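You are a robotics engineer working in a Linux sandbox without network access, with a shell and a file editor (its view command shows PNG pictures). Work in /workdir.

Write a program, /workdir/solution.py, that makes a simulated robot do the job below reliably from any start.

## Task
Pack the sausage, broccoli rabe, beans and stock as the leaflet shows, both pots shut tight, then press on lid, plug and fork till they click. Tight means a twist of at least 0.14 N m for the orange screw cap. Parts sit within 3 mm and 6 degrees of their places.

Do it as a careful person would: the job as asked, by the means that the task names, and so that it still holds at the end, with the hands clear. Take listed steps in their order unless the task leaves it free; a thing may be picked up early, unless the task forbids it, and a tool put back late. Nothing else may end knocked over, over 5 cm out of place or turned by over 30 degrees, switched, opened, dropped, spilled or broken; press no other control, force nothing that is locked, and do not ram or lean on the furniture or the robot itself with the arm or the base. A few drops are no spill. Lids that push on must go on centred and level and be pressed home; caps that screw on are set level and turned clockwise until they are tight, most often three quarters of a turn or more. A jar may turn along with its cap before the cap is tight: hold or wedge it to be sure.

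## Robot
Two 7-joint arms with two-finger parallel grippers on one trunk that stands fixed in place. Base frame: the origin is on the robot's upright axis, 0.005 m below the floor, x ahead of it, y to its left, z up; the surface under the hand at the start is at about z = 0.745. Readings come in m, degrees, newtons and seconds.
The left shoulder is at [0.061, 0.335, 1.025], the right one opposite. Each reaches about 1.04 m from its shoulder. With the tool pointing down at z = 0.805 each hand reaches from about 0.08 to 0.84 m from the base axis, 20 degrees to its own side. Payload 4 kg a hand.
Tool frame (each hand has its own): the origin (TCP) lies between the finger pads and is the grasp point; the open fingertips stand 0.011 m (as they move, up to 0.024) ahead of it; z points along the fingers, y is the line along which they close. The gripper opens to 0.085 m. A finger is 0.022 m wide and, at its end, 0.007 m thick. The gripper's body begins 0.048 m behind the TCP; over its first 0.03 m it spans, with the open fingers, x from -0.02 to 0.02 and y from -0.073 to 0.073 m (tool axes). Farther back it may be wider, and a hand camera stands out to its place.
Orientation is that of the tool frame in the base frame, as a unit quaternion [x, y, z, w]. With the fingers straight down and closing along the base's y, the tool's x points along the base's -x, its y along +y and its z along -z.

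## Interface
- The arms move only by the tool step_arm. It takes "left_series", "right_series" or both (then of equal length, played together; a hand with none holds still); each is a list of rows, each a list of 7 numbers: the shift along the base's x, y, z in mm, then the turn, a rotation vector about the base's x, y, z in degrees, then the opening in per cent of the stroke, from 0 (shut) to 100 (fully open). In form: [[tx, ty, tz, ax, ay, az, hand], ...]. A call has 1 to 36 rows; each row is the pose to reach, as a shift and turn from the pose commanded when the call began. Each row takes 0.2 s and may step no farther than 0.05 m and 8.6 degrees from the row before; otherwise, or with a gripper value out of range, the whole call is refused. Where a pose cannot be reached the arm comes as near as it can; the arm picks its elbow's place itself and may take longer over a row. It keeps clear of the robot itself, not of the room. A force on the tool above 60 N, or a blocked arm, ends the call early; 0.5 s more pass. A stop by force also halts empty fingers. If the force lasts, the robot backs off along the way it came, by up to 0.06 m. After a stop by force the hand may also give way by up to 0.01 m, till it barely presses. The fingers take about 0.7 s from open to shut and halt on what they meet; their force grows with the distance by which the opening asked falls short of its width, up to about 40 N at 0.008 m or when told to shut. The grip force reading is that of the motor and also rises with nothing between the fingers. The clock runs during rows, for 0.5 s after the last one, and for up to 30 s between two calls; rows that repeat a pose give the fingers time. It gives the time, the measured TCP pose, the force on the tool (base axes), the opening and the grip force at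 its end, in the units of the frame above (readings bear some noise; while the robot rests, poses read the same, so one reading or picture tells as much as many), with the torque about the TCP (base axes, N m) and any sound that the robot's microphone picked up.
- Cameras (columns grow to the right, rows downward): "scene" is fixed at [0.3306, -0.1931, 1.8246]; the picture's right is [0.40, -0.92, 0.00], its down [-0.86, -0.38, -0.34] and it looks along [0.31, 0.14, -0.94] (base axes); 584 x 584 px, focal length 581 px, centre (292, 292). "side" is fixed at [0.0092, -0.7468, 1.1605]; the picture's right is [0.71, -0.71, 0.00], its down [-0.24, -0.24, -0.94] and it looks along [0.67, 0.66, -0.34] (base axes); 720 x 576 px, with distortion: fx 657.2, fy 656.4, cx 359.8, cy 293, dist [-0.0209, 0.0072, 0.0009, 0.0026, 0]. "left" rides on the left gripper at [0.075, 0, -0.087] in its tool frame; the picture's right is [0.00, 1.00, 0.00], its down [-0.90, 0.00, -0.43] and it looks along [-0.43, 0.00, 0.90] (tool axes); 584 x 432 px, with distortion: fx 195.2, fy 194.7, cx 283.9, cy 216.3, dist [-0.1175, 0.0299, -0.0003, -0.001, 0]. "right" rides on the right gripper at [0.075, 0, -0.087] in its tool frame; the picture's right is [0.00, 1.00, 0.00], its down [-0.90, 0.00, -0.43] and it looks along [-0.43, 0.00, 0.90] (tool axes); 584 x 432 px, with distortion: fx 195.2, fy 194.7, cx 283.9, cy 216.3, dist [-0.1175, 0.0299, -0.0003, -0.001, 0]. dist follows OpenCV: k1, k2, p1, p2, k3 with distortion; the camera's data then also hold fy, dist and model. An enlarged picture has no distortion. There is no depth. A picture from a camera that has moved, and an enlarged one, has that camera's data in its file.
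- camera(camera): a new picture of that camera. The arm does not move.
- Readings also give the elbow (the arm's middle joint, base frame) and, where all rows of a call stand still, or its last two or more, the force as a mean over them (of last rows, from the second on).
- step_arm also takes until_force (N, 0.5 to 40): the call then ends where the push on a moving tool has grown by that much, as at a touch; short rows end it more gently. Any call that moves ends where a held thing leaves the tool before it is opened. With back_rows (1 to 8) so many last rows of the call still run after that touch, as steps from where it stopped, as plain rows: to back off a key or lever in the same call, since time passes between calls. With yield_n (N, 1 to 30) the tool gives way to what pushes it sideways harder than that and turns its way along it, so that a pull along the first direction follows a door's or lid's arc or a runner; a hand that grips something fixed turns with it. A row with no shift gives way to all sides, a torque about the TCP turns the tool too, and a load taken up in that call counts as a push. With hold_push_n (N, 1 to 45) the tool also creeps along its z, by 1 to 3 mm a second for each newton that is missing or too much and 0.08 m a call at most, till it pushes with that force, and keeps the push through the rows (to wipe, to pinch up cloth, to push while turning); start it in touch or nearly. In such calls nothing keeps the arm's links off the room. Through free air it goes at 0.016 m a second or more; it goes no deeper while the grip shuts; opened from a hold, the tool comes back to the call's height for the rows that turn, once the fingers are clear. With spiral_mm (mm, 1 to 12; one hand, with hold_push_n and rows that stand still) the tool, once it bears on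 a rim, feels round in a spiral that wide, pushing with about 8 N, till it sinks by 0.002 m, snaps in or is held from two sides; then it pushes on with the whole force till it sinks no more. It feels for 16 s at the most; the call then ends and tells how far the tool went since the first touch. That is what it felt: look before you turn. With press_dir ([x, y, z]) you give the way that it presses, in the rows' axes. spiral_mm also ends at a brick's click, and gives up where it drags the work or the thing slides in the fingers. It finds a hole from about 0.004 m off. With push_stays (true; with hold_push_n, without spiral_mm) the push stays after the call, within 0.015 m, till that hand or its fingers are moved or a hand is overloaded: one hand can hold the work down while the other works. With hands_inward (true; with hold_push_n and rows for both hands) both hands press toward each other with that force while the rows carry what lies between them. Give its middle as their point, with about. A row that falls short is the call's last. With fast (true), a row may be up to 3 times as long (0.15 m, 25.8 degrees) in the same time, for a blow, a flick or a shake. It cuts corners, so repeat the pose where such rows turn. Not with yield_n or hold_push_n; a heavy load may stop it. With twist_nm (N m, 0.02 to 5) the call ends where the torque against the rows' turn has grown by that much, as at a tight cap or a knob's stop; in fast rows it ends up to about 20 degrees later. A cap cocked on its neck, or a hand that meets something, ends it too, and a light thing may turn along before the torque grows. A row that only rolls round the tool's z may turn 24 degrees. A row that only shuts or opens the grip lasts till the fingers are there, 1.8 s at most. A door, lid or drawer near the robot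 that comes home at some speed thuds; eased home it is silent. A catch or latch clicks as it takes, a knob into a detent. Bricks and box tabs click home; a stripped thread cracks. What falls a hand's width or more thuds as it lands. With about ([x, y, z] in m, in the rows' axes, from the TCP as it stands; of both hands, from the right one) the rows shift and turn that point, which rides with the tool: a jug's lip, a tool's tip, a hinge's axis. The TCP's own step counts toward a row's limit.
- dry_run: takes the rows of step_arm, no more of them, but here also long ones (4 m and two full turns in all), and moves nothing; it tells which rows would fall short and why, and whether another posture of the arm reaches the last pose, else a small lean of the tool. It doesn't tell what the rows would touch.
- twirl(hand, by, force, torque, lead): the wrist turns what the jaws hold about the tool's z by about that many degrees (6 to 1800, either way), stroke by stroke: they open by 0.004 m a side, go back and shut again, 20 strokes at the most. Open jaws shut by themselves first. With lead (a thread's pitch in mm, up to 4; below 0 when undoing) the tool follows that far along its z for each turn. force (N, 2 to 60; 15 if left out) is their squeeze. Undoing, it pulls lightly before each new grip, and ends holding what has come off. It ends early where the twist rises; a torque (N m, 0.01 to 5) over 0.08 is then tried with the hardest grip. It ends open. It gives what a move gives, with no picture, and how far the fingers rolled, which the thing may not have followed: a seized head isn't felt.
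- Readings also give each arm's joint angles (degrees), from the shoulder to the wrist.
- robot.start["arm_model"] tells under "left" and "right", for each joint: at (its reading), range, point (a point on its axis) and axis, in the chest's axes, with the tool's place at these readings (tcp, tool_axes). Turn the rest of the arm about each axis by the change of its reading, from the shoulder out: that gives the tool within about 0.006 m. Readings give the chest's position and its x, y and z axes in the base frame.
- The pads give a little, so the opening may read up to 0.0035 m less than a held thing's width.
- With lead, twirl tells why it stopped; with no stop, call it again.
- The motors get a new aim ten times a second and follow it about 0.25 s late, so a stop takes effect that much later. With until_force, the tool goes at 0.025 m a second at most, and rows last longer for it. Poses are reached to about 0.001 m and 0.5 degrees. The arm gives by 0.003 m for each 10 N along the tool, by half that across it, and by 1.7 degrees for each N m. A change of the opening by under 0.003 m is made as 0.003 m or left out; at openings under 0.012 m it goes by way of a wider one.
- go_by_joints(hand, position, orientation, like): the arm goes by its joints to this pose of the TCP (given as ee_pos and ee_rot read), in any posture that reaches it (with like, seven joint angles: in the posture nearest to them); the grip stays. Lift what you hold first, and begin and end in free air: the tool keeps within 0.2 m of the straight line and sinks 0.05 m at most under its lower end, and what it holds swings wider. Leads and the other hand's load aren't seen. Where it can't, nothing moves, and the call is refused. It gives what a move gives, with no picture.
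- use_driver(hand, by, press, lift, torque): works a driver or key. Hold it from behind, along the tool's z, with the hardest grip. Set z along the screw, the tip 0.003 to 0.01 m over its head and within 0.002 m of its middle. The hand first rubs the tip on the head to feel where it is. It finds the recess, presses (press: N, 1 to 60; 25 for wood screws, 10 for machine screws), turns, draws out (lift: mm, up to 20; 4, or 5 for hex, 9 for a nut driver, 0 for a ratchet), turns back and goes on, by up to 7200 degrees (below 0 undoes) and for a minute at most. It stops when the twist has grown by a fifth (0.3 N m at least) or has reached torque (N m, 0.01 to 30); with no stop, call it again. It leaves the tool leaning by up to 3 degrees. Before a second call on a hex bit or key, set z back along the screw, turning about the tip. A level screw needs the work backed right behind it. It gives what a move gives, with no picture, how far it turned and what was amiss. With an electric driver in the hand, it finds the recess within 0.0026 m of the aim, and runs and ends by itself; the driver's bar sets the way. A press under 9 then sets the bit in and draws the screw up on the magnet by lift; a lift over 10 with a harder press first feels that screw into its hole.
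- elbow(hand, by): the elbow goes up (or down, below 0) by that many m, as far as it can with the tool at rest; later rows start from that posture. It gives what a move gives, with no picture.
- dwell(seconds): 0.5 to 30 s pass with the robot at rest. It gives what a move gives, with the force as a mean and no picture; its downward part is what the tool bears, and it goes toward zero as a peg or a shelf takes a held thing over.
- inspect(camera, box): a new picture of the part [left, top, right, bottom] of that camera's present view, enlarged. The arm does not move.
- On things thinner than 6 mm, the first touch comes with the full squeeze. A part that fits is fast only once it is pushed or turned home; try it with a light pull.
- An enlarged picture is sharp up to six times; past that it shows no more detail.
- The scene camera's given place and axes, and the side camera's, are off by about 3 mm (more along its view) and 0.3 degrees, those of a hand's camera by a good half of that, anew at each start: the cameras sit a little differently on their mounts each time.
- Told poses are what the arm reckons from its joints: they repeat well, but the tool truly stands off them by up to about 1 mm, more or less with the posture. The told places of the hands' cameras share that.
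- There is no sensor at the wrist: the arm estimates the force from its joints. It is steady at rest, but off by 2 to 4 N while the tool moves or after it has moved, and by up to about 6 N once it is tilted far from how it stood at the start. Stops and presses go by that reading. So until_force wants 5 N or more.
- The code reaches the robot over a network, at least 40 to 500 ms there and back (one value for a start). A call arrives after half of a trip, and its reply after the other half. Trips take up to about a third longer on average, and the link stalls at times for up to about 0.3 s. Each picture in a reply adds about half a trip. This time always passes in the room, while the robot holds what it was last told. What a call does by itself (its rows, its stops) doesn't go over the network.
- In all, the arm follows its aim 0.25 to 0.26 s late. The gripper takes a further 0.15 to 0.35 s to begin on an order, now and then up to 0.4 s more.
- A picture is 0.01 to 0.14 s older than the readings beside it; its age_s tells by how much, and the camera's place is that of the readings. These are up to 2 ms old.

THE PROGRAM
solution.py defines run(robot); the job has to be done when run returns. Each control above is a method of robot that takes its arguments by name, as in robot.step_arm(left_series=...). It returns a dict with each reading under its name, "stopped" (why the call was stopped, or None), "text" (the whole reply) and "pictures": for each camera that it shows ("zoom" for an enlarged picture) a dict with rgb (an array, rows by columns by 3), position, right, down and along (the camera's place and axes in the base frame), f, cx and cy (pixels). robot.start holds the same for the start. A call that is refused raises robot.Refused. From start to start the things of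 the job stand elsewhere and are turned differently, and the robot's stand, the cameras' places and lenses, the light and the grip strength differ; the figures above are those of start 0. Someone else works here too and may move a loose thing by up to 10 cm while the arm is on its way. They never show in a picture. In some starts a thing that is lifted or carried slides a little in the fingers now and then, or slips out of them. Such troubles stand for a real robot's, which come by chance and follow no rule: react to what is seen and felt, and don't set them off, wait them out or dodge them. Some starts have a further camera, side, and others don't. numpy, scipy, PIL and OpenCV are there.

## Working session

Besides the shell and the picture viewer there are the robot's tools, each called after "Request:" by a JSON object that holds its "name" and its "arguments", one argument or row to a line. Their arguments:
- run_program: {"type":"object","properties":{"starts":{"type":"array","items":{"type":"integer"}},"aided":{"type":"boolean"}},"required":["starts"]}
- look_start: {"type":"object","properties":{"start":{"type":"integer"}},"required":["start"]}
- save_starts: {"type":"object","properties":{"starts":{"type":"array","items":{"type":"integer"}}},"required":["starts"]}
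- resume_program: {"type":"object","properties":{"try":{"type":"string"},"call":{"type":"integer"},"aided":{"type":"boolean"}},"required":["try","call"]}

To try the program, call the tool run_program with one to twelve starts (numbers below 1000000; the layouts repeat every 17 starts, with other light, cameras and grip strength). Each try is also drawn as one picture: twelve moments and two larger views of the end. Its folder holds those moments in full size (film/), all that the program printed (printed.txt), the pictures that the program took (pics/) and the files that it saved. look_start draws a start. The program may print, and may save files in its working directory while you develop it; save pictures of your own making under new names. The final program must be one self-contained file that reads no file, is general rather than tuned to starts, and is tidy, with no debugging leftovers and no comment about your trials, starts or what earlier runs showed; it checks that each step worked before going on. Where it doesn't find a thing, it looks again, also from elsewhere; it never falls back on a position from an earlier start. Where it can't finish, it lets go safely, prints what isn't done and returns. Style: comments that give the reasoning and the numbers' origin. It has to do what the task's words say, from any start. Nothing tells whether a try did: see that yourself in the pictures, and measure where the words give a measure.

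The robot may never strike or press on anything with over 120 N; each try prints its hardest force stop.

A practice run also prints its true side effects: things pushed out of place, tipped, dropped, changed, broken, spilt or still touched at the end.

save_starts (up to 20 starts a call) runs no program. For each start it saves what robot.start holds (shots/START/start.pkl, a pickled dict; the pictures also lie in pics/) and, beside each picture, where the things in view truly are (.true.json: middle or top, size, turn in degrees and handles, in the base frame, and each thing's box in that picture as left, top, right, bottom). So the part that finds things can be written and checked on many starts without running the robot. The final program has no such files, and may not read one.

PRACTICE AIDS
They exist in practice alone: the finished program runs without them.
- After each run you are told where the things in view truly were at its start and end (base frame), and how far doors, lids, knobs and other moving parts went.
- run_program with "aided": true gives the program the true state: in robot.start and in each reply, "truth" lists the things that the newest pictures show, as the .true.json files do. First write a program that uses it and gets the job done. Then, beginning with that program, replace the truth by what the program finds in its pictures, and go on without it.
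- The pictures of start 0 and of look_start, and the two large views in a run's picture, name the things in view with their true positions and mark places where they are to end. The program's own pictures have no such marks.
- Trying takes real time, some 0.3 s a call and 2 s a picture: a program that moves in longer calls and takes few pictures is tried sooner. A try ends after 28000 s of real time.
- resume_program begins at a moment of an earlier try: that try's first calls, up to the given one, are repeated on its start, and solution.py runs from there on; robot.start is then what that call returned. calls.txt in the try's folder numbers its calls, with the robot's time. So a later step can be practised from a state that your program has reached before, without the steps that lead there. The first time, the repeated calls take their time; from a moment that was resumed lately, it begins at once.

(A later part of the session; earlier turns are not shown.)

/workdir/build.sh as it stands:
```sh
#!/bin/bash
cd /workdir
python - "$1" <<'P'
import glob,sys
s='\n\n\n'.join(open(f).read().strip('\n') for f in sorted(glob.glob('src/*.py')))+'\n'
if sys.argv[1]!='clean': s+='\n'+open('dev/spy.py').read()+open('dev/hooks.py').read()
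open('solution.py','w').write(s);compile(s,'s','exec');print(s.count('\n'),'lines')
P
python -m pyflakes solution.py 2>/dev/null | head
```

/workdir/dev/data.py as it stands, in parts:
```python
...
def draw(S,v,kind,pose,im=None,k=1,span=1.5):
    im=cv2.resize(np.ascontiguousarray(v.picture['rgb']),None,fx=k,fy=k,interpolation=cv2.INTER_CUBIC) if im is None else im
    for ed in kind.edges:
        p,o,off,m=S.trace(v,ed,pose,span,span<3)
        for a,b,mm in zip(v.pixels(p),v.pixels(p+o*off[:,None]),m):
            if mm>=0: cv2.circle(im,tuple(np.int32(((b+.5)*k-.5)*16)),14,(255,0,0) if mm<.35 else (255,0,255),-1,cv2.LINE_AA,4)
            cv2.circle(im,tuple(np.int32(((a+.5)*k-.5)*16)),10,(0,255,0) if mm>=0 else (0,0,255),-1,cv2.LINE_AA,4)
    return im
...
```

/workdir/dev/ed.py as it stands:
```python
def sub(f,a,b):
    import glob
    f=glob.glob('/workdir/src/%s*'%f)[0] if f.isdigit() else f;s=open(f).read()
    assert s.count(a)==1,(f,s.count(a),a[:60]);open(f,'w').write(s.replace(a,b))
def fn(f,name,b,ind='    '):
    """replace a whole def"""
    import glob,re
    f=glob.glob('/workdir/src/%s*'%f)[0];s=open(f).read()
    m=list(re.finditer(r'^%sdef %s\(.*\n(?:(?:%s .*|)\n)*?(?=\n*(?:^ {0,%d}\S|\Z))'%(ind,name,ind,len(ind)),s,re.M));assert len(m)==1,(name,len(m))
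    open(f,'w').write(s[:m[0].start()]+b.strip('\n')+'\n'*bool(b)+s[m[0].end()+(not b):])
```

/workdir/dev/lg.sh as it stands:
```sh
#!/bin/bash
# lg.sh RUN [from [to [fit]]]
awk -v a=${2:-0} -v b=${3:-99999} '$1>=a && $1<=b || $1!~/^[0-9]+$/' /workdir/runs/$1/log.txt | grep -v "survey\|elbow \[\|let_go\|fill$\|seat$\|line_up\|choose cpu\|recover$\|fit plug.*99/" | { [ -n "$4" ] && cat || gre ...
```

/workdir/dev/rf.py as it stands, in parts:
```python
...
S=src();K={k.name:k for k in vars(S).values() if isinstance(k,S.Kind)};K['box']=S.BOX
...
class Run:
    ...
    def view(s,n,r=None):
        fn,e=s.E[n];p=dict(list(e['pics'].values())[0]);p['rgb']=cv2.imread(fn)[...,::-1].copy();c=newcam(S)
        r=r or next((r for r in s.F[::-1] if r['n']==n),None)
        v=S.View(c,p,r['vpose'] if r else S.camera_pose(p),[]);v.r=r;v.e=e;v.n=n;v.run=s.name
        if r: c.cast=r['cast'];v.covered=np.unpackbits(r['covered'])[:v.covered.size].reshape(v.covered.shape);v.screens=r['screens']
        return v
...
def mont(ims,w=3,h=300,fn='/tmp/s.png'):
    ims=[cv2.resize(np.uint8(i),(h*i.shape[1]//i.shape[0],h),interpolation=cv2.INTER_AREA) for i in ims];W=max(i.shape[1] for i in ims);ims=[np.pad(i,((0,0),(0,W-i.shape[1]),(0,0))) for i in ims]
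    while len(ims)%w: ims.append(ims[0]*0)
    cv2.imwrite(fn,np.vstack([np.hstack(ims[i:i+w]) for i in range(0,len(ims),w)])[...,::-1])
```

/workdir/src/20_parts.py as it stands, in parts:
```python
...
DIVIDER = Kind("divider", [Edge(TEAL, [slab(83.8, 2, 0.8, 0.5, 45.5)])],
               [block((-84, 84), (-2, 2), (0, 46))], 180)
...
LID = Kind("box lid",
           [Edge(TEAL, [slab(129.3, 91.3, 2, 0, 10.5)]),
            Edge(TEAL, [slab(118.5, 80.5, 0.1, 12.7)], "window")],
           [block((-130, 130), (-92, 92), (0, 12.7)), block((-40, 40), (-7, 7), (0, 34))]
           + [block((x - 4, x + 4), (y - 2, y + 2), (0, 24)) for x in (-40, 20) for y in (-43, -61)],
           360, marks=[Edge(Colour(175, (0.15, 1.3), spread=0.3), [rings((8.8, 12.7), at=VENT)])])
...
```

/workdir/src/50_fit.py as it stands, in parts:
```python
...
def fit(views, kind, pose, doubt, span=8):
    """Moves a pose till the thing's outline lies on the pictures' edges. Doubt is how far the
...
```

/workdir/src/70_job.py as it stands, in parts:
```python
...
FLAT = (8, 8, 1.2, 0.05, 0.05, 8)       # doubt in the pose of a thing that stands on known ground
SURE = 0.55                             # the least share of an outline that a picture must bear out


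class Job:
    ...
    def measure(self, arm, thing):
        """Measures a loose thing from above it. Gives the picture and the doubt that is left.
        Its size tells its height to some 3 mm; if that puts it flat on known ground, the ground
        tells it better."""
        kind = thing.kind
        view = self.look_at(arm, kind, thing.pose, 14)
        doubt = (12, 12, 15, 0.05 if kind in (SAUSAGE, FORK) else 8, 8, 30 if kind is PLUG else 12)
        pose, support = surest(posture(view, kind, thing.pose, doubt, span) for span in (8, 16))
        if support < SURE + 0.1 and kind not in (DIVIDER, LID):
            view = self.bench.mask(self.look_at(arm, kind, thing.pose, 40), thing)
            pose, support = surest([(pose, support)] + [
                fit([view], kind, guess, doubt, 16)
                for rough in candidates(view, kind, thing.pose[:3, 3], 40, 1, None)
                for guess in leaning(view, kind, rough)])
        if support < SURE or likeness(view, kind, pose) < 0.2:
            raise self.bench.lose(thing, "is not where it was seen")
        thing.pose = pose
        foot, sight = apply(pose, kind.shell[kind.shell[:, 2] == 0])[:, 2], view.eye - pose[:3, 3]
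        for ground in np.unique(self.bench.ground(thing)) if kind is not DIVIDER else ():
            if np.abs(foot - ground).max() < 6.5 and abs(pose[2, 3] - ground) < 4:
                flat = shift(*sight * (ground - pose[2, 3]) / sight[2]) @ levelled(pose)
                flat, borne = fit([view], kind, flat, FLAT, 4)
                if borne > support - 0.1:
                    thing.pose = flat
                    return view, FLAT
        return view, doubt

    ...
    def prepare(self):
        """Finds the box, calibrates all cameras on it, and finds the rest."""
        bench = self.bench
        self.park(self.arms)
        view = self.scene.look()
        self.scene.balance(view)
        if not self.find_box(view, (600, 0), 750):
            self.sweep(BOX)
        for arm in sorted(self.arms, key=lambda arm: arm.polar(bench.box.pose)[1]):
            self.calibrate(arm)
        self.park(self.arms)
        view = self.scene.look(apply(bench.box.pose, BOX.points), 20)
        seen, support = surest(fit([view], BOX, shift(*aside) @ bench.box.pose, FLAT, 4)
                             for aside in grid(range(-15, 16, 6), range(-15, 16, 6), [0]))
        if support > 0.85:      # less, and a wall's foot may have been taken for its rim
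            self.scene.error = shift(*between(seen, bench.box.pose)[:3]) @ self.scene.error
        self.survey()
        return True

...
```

View /tmp/s.png

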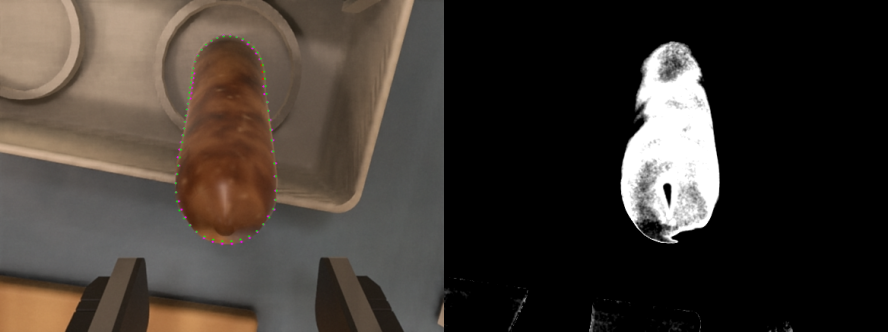

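```bash
cd /workdir && cat > /tmp/e.py <<'P'
import sys;sys.path.insert(0,'dev')
from ed import *
sub('70','''        if support < SURE + 0.1 and kind not in (DIVIDER, LID):''','''        if support < CLEAR and kind not in (DIVIDER, LID):''')
sub('70','''                fit([view], kind, guess, doubt, 16)
''','''                fit([view], kind, guess, np.multiply(doubt, 2.5), 16)
''')
sub('70','''        if support > 0.85:      # less''','''        if support > CLEAR:     # less''')
sub('70','''that a picture must bear out
''','''that a picture must bear out
CLEAR = 0.8                             # false fits reach up to 0.7, true ones mostly over 0.9
''')
P
python /tmp/e.py; ./build.sh dev
```

```text
1945 lines
```

Request:
{"name": "run_program", "arguments": {
  "starts": [0,1,2,7],
  "aided": true
}}

```text
start 0: the program ran to its end; ended at 1119 s after 512 calls; force stops 0; side effects: none; picture: runs/022_start0/film.png
truly, at the start (base frame, m): supper box middle [0.692, -0.08, 0.773], turned -100.0 degrees; divider middle [0.549, 0.041, 0.773], turned -12.0 degrees; divider middle [0.588, 0.033, 0.773], turned -12.0 degrees; browned sausage middle [0.505, -0.4, 0.758], turned 122.0 degrees; broccoli rabe bundle middle [0.789, -0.318, 0.763], turned -110.0 degrees; browned sausage middle [0.48, -0.261, 0.758], turned -158.0 degrees; broccoli rabe bundle middle [0.576, -0.307, 0.771], turned -67.0 degrees; browned sausage middle [0.76, -0.256, 0.77], turned 173.0 degrees; broccoli rabe bundle middle [0.764, -0.436, 0.764], turned 152.0 degrees; white bean pot middle [0.534, -0.101, 0.763], turned -109.0 degrees; chicken stock pot middle [0.49, -0.181, 0.767], turned -43.0 degrees; green pot lid middle [0.497, -0.307, 0.753], turned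 -100.0 degrees; orange screw cap middle [0.45, -0.377, 0.753], turned -98.0 degrees; box lid middle [0.778, 0.177, 0.762], turned -10.0 degrees; vent plug middle [0.489, 0.036, 0.755], turned -122.0 degrees; travel fork middle [0.555, 0.33, 0.752], turned -86.0 degrees
truly, at the end (base frame, m): supper box middle [0.693, -0.082, 0.773], turned -100.0 degrees; divider middle [0.684, -0.134, 0.772], turned -100.0 degrees; divider middle [0.695, -0.067, 0.772], turned -100.0 degrees; browned sausage middle [0.652, -0.003, 0.762], turned -100.0 degrees; broccoli rabe bundle middle [0.742, -0.111, 0.763], turned -75.0 degrees; browned sausage middle [0.758, -0.024, 0.762], turned -100.0 degrees; broccoli rabe bundle middle [0.636, -0.09, 0.763], turned -34.0 degrees; browned sausage middle [0.706, -0.012, 0.762], turned -100.0 degrees; broccoli rabe bundle middle [0.689, -0.1, 0.763], turned -159.0 degrees; white bean pot middle [0.534, -0.101, 0.763], turned -109.0 degrees; chicken stock pot middle [0.49, -0.181, 0.767], turned -43.0 degrees; green pot lid middle [0.496, -0.308, 0.753], turned -100.0 degrees; orange screw cap middle [0.45, -0.377, 0.753], turned -98.0 degrees; box lid middle [0.778, 0.177, 0.762], turned -10.0 degrees; vent plug middle [0.489, 0.036, 0.755], turned -122.0 degrees; travel fork middle [0.555, 0.33, 0.752], turned -86.0 degrees
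Not done: broccoli rabe, bean pot, stock pot, green lid, orange cap, box lid, plug, fork

start 1: the program ran to its end; ended at 375 s after 224 calls; force stops 0; side effects: none; picture: runs/022_start1/film.png
truly, at the start (base frame, m): supper box middle [0.746, 0.083, 0.759], turned -91.0 degrees; divider middle [0.537, 0.128, 0.759], turned -2.0 degrees; divider middle [0.577, 0.127, 0.759], turned -2.0 degrees; browned sausage middle [0.654, -0.27, 0.755], turned -96.0 degrees; broccoli rabe bundle middle [0.596, -0.172, 0.749], turned 77.0 degrees; browned sausage middle [0.564, -0.273, 0.743], turned -178.0 degrees; broccoli rabe bundle middle [0.72, -0.081, 0.75], turned -173.0 degrees; browned sausage middle [0.851, -0.291, 0.743], turned -107.0 degrees; broccoli rabe bundle middle [0.716, -0.158, 0.757], turned 133.0 degrees; white bean pot middle [0.502, -0.001, 0.749], turned -179.0 degrees; chicken stock pot middle [0.562, -0.085, 0.753], turned -176.0 degrees; green pot lid middle [0.557, -0.204, 0.738], turned 174.0 degrees; orange screw cap middle [0.5, -0.13, 0.738], turned -91.0 degrees; box lid middle [0.695, 0.334, 0.748], turned -2.0 degrees; vent plug middle [0.47, 0.277, 0.739], turned -117.0 degrees; travel fork middle [0.502, 0.394, 0.737], turned -87.0 degrees
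truly, at the end (base frame, m): supper box middle [0.749, 0.083, 0.759], turned -92.0 degrees; divider middle [0.505, 0.132, 0.735], turned 177.0 degrees; divider middle [0.577, 0.128, 0.759], turned -2.0 degrees; browned sausage middle [0.654, -0.27, 0.755], turned -96.0 degrees; broccoli rabe bundle middle [0.596, -0.172, 0.749], turned 77.0 degrees; browned sausage middle [0.564, -0.273, 0.743], turned -178.0 degrees; broccoli rabe bundle middle [0.72, -0.081, 0.75], turned -173.0 degrees; browned sausage middle [0.851, -0.291, 0.743], turned -107.0 degrees; broccoli rabe bundle middle [0.716, -0.158, 0.757], turned 133.0 degrees; white bean pot middle [0.502, -0.001, 0.749], turned -179.0 degrees; chicken stock pot middle [0.562, -0.085, 0.753], turned -176.0 degrees; green pot lid middle [0.557, -0.204, 0.738], turned 174.0 degrees; orange screw cap middle [0.5, -0.13, 0.738], turned -91.0 degrees; box lid middle [0.695, 0.334, 0.748], turned -2.0 degrees; vent plug middle [0.47, 0.277, 0.739], turned -117.0 degrees; travel fork middle [0.502, 0.394, 0.737], turned -87.0 degrees
Not done: divider, divider, sausage, sausage, sausage, broccoli rabe, broccoli rabe, broccoli rabe, bean pot, stock pot, green lid, orange cap, box lid, plug, fork

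start 2: the program ran to its end; ended at 349 s after 210 calls; force stops 0; side effects: none; picture: runs/022_start2/film.png
truly, at the start (base frame, m): supper box middle [0.558, 0.132, 0.769], turned -83.0 degrees; divider middle [0.369, 0.15, 0.769], turned 17.0 degrees; divider middle [0.407, 0.161, 0.769], turned 17.0 degrees; browned sausage middle [0.57, -0.097, 0.766], turned -71.0 degrees; broccoli rabe bundle middle [0.626, -0.215, 0.767], turned 145.0 degrees; browned sausage middle [0.651, -0.059, 0.766], turned 103.0 degrees; broccoli rabe bundle middle [0.407, -0.286, 0.755], turned 139.0 degrees; browned sausage middle [0.755, -0.106, 0.762], turned 31.0 degrees; broccoli rabe bundle middle [0.471, -0.078, 0.755], turned 6.0 degrees; white bean pot middle [0.343, -0.072, 0.759], turned 155.0 degrees; chicken stock pot middle [0.418, 0.008, 0.763], turned -87.0 degrees; green pot lid middle [0.406, -0.159, 0.749], turned -113.0 degrees; orange screw cap middle [0.433, -0.241, 0.749], turned -65.0 degrees; box lid middle [0.498, 0.385, 0.758], turned 14.0 degrees; vent plug middle [0.321, 0.323, 0.751], turned -130.0 degrees; travel fork middle [0.284, 0.416, 0.748], turned 116.0 degrees
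truly, at the end (base frame, m): supper box middle [0.444, 0.125, 0.769], turned -83.0 degrees; divider middle [0.395, 0.153, 0.754], turned 7.0 degrees; divider middle [0.332, 0.159, 0.769], turned 7.0 degrees; browned sausage middle [0.57, -0.097, 0.766], turned -71.0 degrees; broccoli rabe bundle middle [0.626, -0.215, 0.767], turned 145.0 degrees; browned sausage middle [0.651, -0.059, 0.766], turned 103.0 degrees; broccoli rabe bundle middle [0.407, -0.286, 0.755], turned 139.0 degrees; browned sausage middle [0.755, -0.106, 0.762], turned 31.0 degrees; broccoli rabe bundle middle [0.471, -0.078, 0.755], turned 6.0 degrees; white bean pot middle [0.343, -0.072, 0.759], turned 155.0 degrees; chicken stock pot middle [0.344, 0.005, 0.763], turned -98.0 degrees; green pot lid middle [0.406, -0.159, 0.749], turned -113.0 degrees; orange screw cap middle [0.433, -0.241, 0.749], turned -65.0 degrees; box lid middle [0.498, 0.385, 0.758], turned 14.0 degrees; vent plug middle [0.321, 0.323, 0.751], turned -130.0 degrees; travel fork middle [0.284, 0.416, 0.748], turned 116.0 degrees
Not done: divider, divider, sausage, sausage, sausage, broccoli rabe, broccoli rabe, broccoli rabe, bean pot, stock pot, green lid, orange cap, box lid, plug, fork

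start 7: the program ran to its end; ended at 799 s after 485 calls; force stops 1, the hardest at 60 N; side effects: none; picture: runs/022_start7/film.png
truly, at the start (base frame, m): supper box middle [0.664, 0.083, 0.768], turned -96.0 degrees; divider middle [0.471, 0.076, 0.768], turned 9.0 degrees; divider middle [0.511, 0.082, 0.768], turned 9.0 degrees; browned sausage middle [0.552, -0.162, 0.765], turned 79.0 degrees; broccoli rabe bundle middle [0.657, -0.23, 0.766], turned 72.0 degrees; browned sausage middle [0.64, -0.13, 0.765], turned -163.0 degrees; broccoli rabe bundle middle [0.367, -0.281, 0.754], turned 30.0 degrees; browned sausage middle [0.723, -0.223, 0.765], turned 82.0 degrees; broccoli rabe bundle middle [0.789, -0.261, 0.754], turned 177.0 degrees; white bean pot middle [0.472, -0.07, 0.758], turned 2.0 degrees; chicken stock pot middle [0.391, -0.157, 0.762], turned -109.0 degrees; green pot lid middle [0.472, -0.162, 0.748], turned -96.0 degrees; orange screw cap middle [0.393, -0.324, 0.748], turned -138.0 degrees; box lid middle [0.658, 0.323, 0.757], turned -6.0 degrees; vent plug middle [0.404, 0.013, 0.75], turned 159.0 degrees; travel fork middle [0.566, 0.466, 0.747], turned 1.0 degrees
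truly, at the end (base frame, m): supper box middle [0.662, 0.082, 0.768], turned -96.0 degrees; divider middle [0.664, 0.097, 0.767], turned 84.0 degrees; divider middle [0.657, 0.029, 0.767], turned 84.0 degrees; browned sausage middle [0.67, 0.151, 0.757], turned 84.0 degrees; broccoli rabe bundle middle [0.608, 0.069, 0.758], turned 96.0 degrees; browned sausage middle [0.615, 0.155, 0.757], turned 84.0 degrees; broccoli rabe bundle middle [0.66, 0.062, 0.758], turned 38.0 degrees; browned sausage middle [0.725, 0.146, 0.757], turned 84.0 degrees; broccoli rabe bundle middle [0.716, 0.058, 0.758], turned -145.0 degrees; white bean pot middle [0.693, -0.011, 0.762], turned 30.0 degrees; chicken stock pot middle [0.612, -0.002, 0.766], turned -143.0 degrees; green pot lid middle [0.693, -0.011, 0.778], turned -62.0 degrees; orange screw cap middle [0.612, -0.002, 0.785], turned -177.0 degrees; box lid middle [0.662, 0.082, 0.805], turned -96.0 degrees; vent plug middle [0.646, 0.096, 0.809], turned 69.0 degrees; travel fork middle [0.566, 0.466, 0.747], turned 1.0 degrees
Not done: plug, fork
```

```bash
cd /workdir; python dev/sum.py 022
```

```text
0 (L0) div/r2=0.2 div/r4=0.6 sau/r6=0.2 sau/r10=0.2 sau/r21 [259 box is not where it was seen] > sau/r20 [313 box is not where it was seen] > sau/r20 [368 box is not where it was seen] > sau/r20 [423 box is not where it was seen] > sau/r20 [478 box is not where it was seen] > sau/r20 [533 box is not where it was seen] > sau/r21 [587 box is not where it was seen] > sau/r22=0.5 bro/r7 > bro/r1=1.3 bro/r7=0.2 bro/r11 > bro/r2=0.2 bro/r11=1.1 bro/r22 [899 something is in way of fingers at broccoli rabe] [910 no grip gets broccoli rabe to its place]+ [910 Not done: broccoli rabe, bean pot, stock pot, green lid, orange cap, b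]
1 (L1) div/l5 [152 divider does not go into its place] > div/l5 [188 divider is not where it was seen] div/l5 [210 divider is not where it was seen] div/l5 [232 divider is not where it was seen] div/l5 [254 divider is not where it was seen] div/l5 [276 divider is not where it was seen] div/l5 [298 divider is not where it was seen] div/l5 [320 divider is not where it was seen] div/l5 [342 divider is not where it was seen] div/l5 [364 divider is not where it was seen] [375 Not done: divider, divider, sausage, sausage, sausage, broccoli rabe, ]
2 (L2) div/l1 [166 divider does not go into its place] > div/l4 [203 divider is not where it was seen] div/l10 [226 divider is not where it was seen] div/l1 [250 divider is not where it was seen] div/r1 [287 jaws missed divider] div/r8 [314 divider is not where it was seen] [324 no grip gets divider to its place]+ [324 Not done: divider, divider, sausage, sausage, sausage, broccoli rabe, ]
7 (L7) div/l2=0.2 div/l2=0.6 sau/l7=0.5 sau/r9 (212 left the) [212 right arm was stopped: stopped in row 12 (right hand): held thing left] sau/l19=0.8 sau/r14=0.2 bro/r2=0.3 bro/l3=0.3 bro/r10=0.3 sto/r1=0.1 bea/r2=0.2 ora/r2=0.3 T gre/r2=0.4 p* box/l2=0.2 p p* plu/l2 (730 left the) [730 left arm was stopped: stopped in row 16 (left hand): held thing left t] [740 no grip gets plug to its place]+ plu/r14 (757 force) [757 right arm was stopped: stopped in row 24 (right hand): force on tool p] [768 no grip gets plug to its place]+ plu/r7 [795 plug has been moved] (799 blocked) [799 Not done: plug, fork]
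```

```bash
cd /workdir && dev/lg.sh 022_start1 0 190 fit | grep -v "fit pads" | awk '!/fit box #2[0-9] 1 span 4/' | head -60; echo; dev/lg.sh 022_start2 40 205 fit | grep -v "fit box #2[0-9] 1 span 4" | head -40
```

```text
 22 calibrate
 34 fit box #11 1 span 16 sup 0.79 d [3.2 -0.3 1.6 0 0 -0.2] err [-3.7 6.8 10.3] tilt 0/0
 34 fit box #11 1 span 16 sup 0.79 d [3.2 -0.3 1.6 0 0 -0.2] err [-3.7 6.8 10.3] yaw 180 tilt 0/0
 34 fit box #11 1 span 16 sup 0.79 d [3.3 -0.3 1.6 0 0 -0.2] err [-3.6 6.7 10.4] tilt 0/0
 34 fit box #11 1 span 16 sup 0.79 d [3.3 -0.3 1.6 0 0 -0.2] err [-3.6 6.7 10.4] yaw 180 tilt 0/0
 34 fit box #11 1 span 16 sup 0.79 d [3.3 -0.3 1.6 0 0 -0.2] err [-3.6 6.7 10.4] tilt 0/0
 34 fit box #11 1 span 16 sup 0.79 d [3.3 -0.3 1.6 0 0 -0.2] err [-3.6 6.7 10.4] yaw 180 tilt 0/0
 34 calibrate
 54 fit box #20 1 span 16 sup 0.98 d [4.3 -7.9 -11.0 -0.2 0 0.1] err [0.7 -1.1 -0.6] tilt 0/0
 54 fit box #20 1 span 16 sup 0.98 d [4.3 -7.9 -11.0 -0.2 0 0.1] err [0.7 -1.1 -0.6] yaw 180 tilt 0/0
 54 fit box #20 1 span 16 sup 0.98 d [4.3 -7.6 -10.9 -0.1 0 0] err [0.7 -0.8 -0.5] tilt 0/0
 54 fit box #20 1 span 16 sup 0.98 d [4.3 -7.6 -10.9 -0.1 0 0] err [0.7 -0.8 -0.5] yaw 180 tilt 0/0
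 54 fit box #20 1 span 16 sup 0.98 d [4.3 -7.4 -10.9 0 0 0] err [0.7 -0.7 -0.5] tilt 0/0
 54 fit box #20 1 span 16 sup 0.98 d [4.3 -7.4 -10.9 0 0 0] err [0.7 -0.7 -0.5] yaw 180 tilt 0/0
 65 pick ===== divider left cost 4.55 [-22.2 511.1 792.8 -9.4 -3.5 -69.4] [-18.4 713.6 791.5 2.9 -9.6 17.1]
 89 fit divider #50 1 span 8 sup 0.75 d [4.2 1.0 -0.2 3.2 -0.4 -0.5] err [0.1 5.7 4.6] tilt 3/0
 89 fit divider #50 1 span 16 sup 0.79 d [4.5 -1.8 2.5 3.2 -1.0 -0.5] err [0.2 2.8 7.4] tilt 3/0
 96 lower -> True [-0.2 0.2 -0.2 0.1 -0.2 0.1] F [-1.5 0 -0.7] gap 32.4
 96 fit divider #54 1 span 4 sup 0.89 d [0.4 -0.5 -9.7 2.3 0.1 0.3] err [0.6 1.3 -2.3] tilt 6/0
 96 fit divider #54 2 span 4 sup 0.85 d [0.3 0.3 -6.2 3.5 -0.1 0.4] err [0.5 1.6 1.1] tilt 7/0
 98 lower -> True [0.1 0.2 0.1 0 0.1 0] F [-3.2 0.6 -0.3] gap 32.4
 100 pick -> gap 4.0 F 34.2 cost 4.77 [-23.1 518.6 787.2 6.6 1.7 -68.6] drop 0
 107 fit divider #60 1 span 4 sup 1.0 d [0.2 0.1 0.4 -0.1 -1.1 -0.3] err [-1.2 0.6 2.7] yaw -1 tilt 1/7
 107 fit box #61 1 span 4 sup 0.51 d [-2.5 -1.8 0.1 0 0 -0.2] err [-9.0 5.0 4.7] yaw -1 tilt 0/0
 107 fit box #61 1 span 16 sup 0.68 d [5.8 -2.0 0.1 0 0 -0.2] err [-0.7 4.8 4.7] tilt 0/0
 110 lower -> False [-11.3 4.0 56.6 -0.2 0 0] F [0.1 1.3 0.4] gap 4.0
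 110 fit divider #65 1 span 4 sup 1.0 d [0.2 0 0 0 0.7 0] err [0.5 -0.2 2.1] yaw -1 tilt 1/1
 113 lower -> False [-7.7 2.0 53.1 0 0.3 -0.1] F [-0.8 1.3 -1.2] gap 4.0
 114 fit divider #69 1 span 4 sup 1.0 d [0 0 -0.3 0 0.4 0.1] err [0.6 0.2 2.0] yaw -1 tilt 1/1
 116 lower -> False [-6.2 2.4 50.2 0.4 -0.4 0] F [-0.3 1.2 -2.0] gap 4.0
 120 lower -> False [-5.4 1.4 45.9 -0.2 0.1 0] F [-1.9 0.8 -1.2] gap 4.0
 123 lower -> False [-3.1 1.1 40.8 -0.2 0.4 0] F [-0.3 1.7 -1.1] gap 4.0
 126 lower -> False [-2.0 0.5 39.6 0 -0.4 0.3] F [-0.7 0.6 -1.5] gap 4.0
 129 lower -> False [-2.7 1.1 29.9 0 -0.2 -0.1] F [-1.2 0.2 0] gap 4.0
 133 lower -> False [-2.0 0 25.2 0.1 0.3 -0.1] F [0 2.0 -0.3] gap 4.0
 136 lower -> False [-3.3 1.8 25.8 0 -0.2 0.3] F [-2.1 1.9 -1.2] gap 4.0
 138 lower -> False [-2.0 0.8 24.7 0.1 0.3 -0.1] F [0.1 1.6 1.5] gap 4.0
 142 lower -> False [0 -0.3 24.3 0 0.1 -0.1] F [-1.2 0.8 0.9] gap 4.0
 145 lower -> False [0.9 -0.2 22.9 0 -0.2 0.3] F [-1.0 1.3 -0.5] gap 4.0
 148 lower -> False [-0.7 0.1 22.8 0.1 0 -0.1] F [-1.0 0.3 -0.9] gap 4.0
 151 lower -> False [-2.4 1.0 22.6 0 0.2 -0.1] F [2.0 1.3 0.8] gap 4.0
 152 PRINT Setback: the divider does not go into its place
 153 fit divider #107 1 span 4 sup 0.95 d [0 0 -0.3 0 1.5 0.3] err [3.3 0.3 -1.0] tilt 2/20
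 153 set_down
 162 lower -> False [0.4 -1.4 34.3 -0.5 -0.2 0.2] F [-0.6 1.6 -1.0] gap 4.0
 175 pick ===== divider left cost 4.62 [-24.3 462.4 792.8 -9.3 -3.8 -67.7] [-18.4 719.8 791.6 2.9 -9.6 16.9]
 188 fit divider #125 1 span 8 sup 0.42 d [2.5 2.7 -1.0 -0.8 0.9 -0.6] err [-21.0 7.7 27.9] tilt 1/97
 188 fit divider #125 1 span 16 sup 0.43 d [2.5 2.6 -0.8 -0.7 0.9 -0.7] err [-21.0 7.6 28.1] tilt 1/97
 188 PRINT Setback: the divider is not where it was seen

 54 fit pads #20 1 span 8 sup 0.76 d [1.9 0.7 -1.5 0 0 0.1] 
 54 fit box #19 1 span 16 sup 0.97 d [-0.3 0.9 0.8 0 0 0.3] err [0.5 0.4 0.7] tilt 0/0
 54 fit box #19 1 span 16 sup 0.97 d [-0.3 0.9 0.8 0 0 0.3] err [0.5 0.4 0.7] yaw -180 tilt 0/0
 54 fit pads #20 1 span 8 sup 0.75 d [0.1 0 -0.1 0 0 0.1] 
 54 fit box #19 1 span 16 sup 0.97 d [-0.3 0.8 0.9 0 0 0.2] err [0.4 0.3 0.8] tilt 0/0
 54 fit box #19 1 span 16 sup 0.97 d [-0.3 0.8 0.9 0 0 0.2] err [0.4 0.3 0.8] yaw 180 tilt 0/0
 54 fit pads #20 1 span 8 sup 0.73 d [0 0 -0.1 0 0 0.1] 
 54 fit box #19 1 span 16 sup 0.97 d [-0.3 0.8 1.0 0 0 0.1] err [0.4 0.3 0.9] tilt 0/0
 54 fit box #19 1 span 16 sup 0.97 d [-0.3 0.8 1.0 0 0 0.1] err [0.4 0.3 0.9] yaw 180 tilt 0/0
 66 pick ===== divider left cost 1.16 [-31.3 350.4 796.7 0 0 -41.5] [-20.8 519.7 796.0 0 0 27.9]
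 95 fit divider #47 1 span 8 sup 0.86 d [9.1 0.8 -1.5 0.3 0 -0.4] err [-0.4 -1.1 -1.1] tilt 0/0
 95 fit divider #47 1 span 16 sup 0.86 d [9.1 0.7 -1.6 0.1 0 -0.4] err [-0.4 -1.1 -1.2] tilt 0/0
 102 lower -> True [0 -0.3 -0.1 0 0.2 -0.2] F [0.4 -0.7 -0.2] gap 24.3
 102 fit divider #51 1 span 4 sup 0.91 d [-0.1 1.0 -2.7 2.2 0.7 0.1] err [-0.2 -1.0 -3.9] tilt 3/0
 102 fit divider #51 2 span 4 sup 0.89 d [-0.2 0.7 -2.6 1.4 0.7 0.1] err [-0.3 -1.0 -3.7] tilt 2/0
 104 lower -> True [0.1 0.3 0 0.1 0 0.3] F [-0.4 -0.6 -0.3] gap 24.3
 107 pick -> gap 4.1 F 31.7 cost 1.22 [-30.5 358.6 792.6 1.1 1.4 -42.6] drop 0
 112 fit divider #56 1 span 4 sup 1.0 d [0.3 0 0.7 0.1 -0.7 -0.1] err [0.4 -0.6 -3.9] tilt 1/2
 112 fit box #57 1 span 4 sup 0.65 d [1.1 0 -0.9 0 0 -0.3] err [-9.4 -1.6 -0.3] tilt 0/0
 116 lower -> False [0.4 -0.4 52.7 -0.2 0.3 0.1] F [0.1 -0.6 -0.4] gap 4.1
 118 fit divider #61 1 span 4 sup 0.98 d [0.3 0.1 0.4 0 -0.1 0] err [1.1 0.7 -3.4] tilt 0/0
 121 lower -> False [-0.5 0.6 51.4 0.1 -0.3 -0.3] F [-0.2 -0.3 -0.4] gap 4.1
 122 fit divider #65 1 span 4 sup 0.98 d [0.2 0 0.2 0 0.2 0] err [0.7 0.5 -3.2] yaw -1 tilt 0/2
 125 lower -> False [-0.3 -0.5 49.3 0 0 0.2] F [1.0 -0.8 -0.6] gap 4.1
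 128 lower -> False [-0.5 0.1 46.7 0 0.1 0.1] F [0.3 -0.4 0.5] gap 4.1
 132 lower -> False [0.8 0.4 45.4 0 0.5 -0.3] F [-0.4 0 1.0] gap 4.1
 136 lower -> False [0.8 -0.6 44.9 0.2 -0.8 0] F [-0.5 -0.1 -1.2] gap 4.1
 139 lower -> False [-0.8 0.2 41.8 -0.3 -0.1 -0.1] F [0.4 -1.1 -1.1] gap 4.1
 143 lower -> False [0.4 0.4 40.5 0.2 0.1 0] F [-0.8 0.2 -1.1] gap 4.1
 146 lower -> False [-0.2 -0.3 39.3 0.2 0.1 0] F [-0.6 -1.1 -0.6] gap 4.1
 150 lower -> False [0.6 -0.1 37.3 -0.3 -0.1 -0.1] F [0.8 -1.2 -1.1] gap 4.1
 154 lower -> False [-0.4 -0.3 34.7 0.1 0.3 0] F [0.6 -1.7 -0.5] gap 4.1
 158 lower -> False [-0.2 0.5 33.8 -0.3 -0.1 0] F [0.8 -0.4 -1.3] gap 4.1
 162 lower -> False [0.2 -0.4 32.3 0.4 -0.2 0] F [0.9 -0.3 -0.6] gap 4.1
 165 lower -> False [-0.2 0.4 28.7 -0.3 -0.1 0] F [0.2 -0.2 -0.9] gap 4.1
 166 PRINT Setback: the divider does not go into its place
 168 fit divider #103 1 span 4 sup 0.92 d [-0.1 -0.1 -0.3 -0.1 1.4 0.2] err [2.1 0.1 -5.2] tilt 1/18
 168 set_down
 177 lower -> False [-0.2 -0.2 22.5 0.4 0.1 0.1] F [-0.4 -1.1 -0.8] gap 4.1
 190 pick ===== divider left cost 3.69 [-26.7 378.1 796.7 0 0 -46.0] [-27.8 415.1 796.1 0 0 35.4]
```

```bash
cd /workdir && dev/lg.sh 022_start2 54 66 fit | awk '{print $3,$4,$7,$9,$11,$12,$13,$18,$19,$20}' | sort | uniq -c | tail -22; cd dev; cat > /tmp/t.py <<'P'
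import sys;sys.path.insert(0,'/workdir/dev')
from rf import *
ims=[]
for run,n in (('022_start1',11),('022_start1',61),('022_start2',57)):
    v=Run(run).view(n);ims.append(draw(S,v,S.BOX,v.r['pose']))
R=Run('022_start2');r=max([r for r in R.F if r['kind']=='box' and r['tag']==''],key=lambda r:r['sup']);v=R.view(r['n'],r);ims.append(draw(S,v,S.BOX,r['pose']))
mont(ims,2,432)
P
python /tmp/t.py; grep "survey ->" ../runs/022_start2/log.txt | head -1
```

```text
      1 box #24 4 0.28 [-1.3 -0.3 0 [-9.8 -9.0 0.8]
      1 box #24 4 0.28 [-7.2 -0.6 -0.1 [-9.8 -9.3 0.8]
      1 box #24 4 0.29 [4.2 4.1 0 [-10.4 -4.6 0.9]
      1 box #24 4 0.3 [-3.6 0.6 -0.1 [-12.1 9.9 0.8]
      1 box #24 4 0.3 [-4.2 -0.5 0 [-12.8 14.8 0.8]
      1 box #24 4 0.3 [1.8 -0.3 0 [-12.8 15.0 0.9]
      1 box #24 4 0.3 [2.4 0.7 0 [-12.2 10.0 0.9]
      1 box #24 4 0.32 [-0.2 -1.8 -1.3 [15.2 1.5 -0.5]
      1 box #24 4 0.32 [-1.5 4.0 -1.4 [13.9 1.3 -0.5]
      1 box #24 4 0.34 [-0.9 3.4 -1.4 [8.5 0.7 -0.5]
      1 box #24 4 0.35 [-0.6 -2.6 -1.4 [8.8 0.7 -0.5]
      1 box #24 4 0.36 [-0.9 -3.3 -1.4 [2.5 -0.1 -0.5]
      1 box #24 4 0.37 [-1.5 2.6 -1.4 [1.9 -0.1 -0.5]
      1 box #24 4 0.45 [0.7 -3.9 -1.4 [-1.9 -0.6 -0.5]
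      1 box #24 4 0.66 [-1.6 -4.9 -1.4 [-10.2 -1.6 -0.5]
      1 box #24 4 0.66 [-1.6 1.1 -1.4 [-10.2 -1.6 -0.5]
      1 box #24 4 0.66 [-7.6 1.1 -1.5 [-10.2 -1.6 -0.6]
      1 box #24 4 0.66 [4.4 -4.9 -1.4 [-10.2 -1.6 -0.5]
      1 box #24 4 0.66 [4.4 1.1 -1.4 [-10.2 -1.6 -0.5]
      1 pads #20 8 0.73 [0 0 -0.1   
      1 pads #20 8 0.75 [0.1 0 -0.1   
      1 pads #20 8 0.76 [1.9 0.7 -1.5   
   66   survey -> ('box', '[-10.5, -1.6, 0.6] yaw 0 tilt 0/0') ('leaflet', '') ('box lid', '[-9.8, -3.1, 0.4] yaw 0 tilt 0/0') ('rack', '') ('divider', '[-9.3, -0.9, 0.4] yaw 0 tilt 0/0') ('divider', '[-9.5, -1.8, 0.4] yaw 0 tilt 0/0') ('board', '') ('green lid', '[-7.8, 0.1, -0.2] yaw 0 tilt 0/0') ('orange cap', '[-8.6, 0.6, -0.2] yaw -0 tilt 0/0') ('plug', '[-9.6, -3.2, 0.4] yaw -0 tilt 0/0') ('broccoli rabe', '[-7.8, 0.8, 0.4] yaw 0 tilt 0/0') ('broccoli rabe', '[-9.9, 1.8, 0.2] yaw -0 tilt 0/0') ('broccoli rabe', '[-8.9, 0.1, 0.4] yaw 0 tilt 0/0') ('sausage', '[-9.9, 0.3, -0.2] yaw 0 tilt 0/0') ('sausage', '[-9.7, 0.6, -0.2] yaw -0 tilt 0/0') ('sausage', '[-13.9, -1.9, -2.7] yaw 6 tilt 0/17') ('stock pot', '[-8.5, -0.8, 0.3] yaw -0 tilt 0/0') ('bean pot', '[-7.6, -0.6, 0.4] yaw 0 tilt 0/0') ('fork', '[-9.5, -3.8, -0.1] yaw 0 tilt 0/0') ('wooden ring', '')
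```

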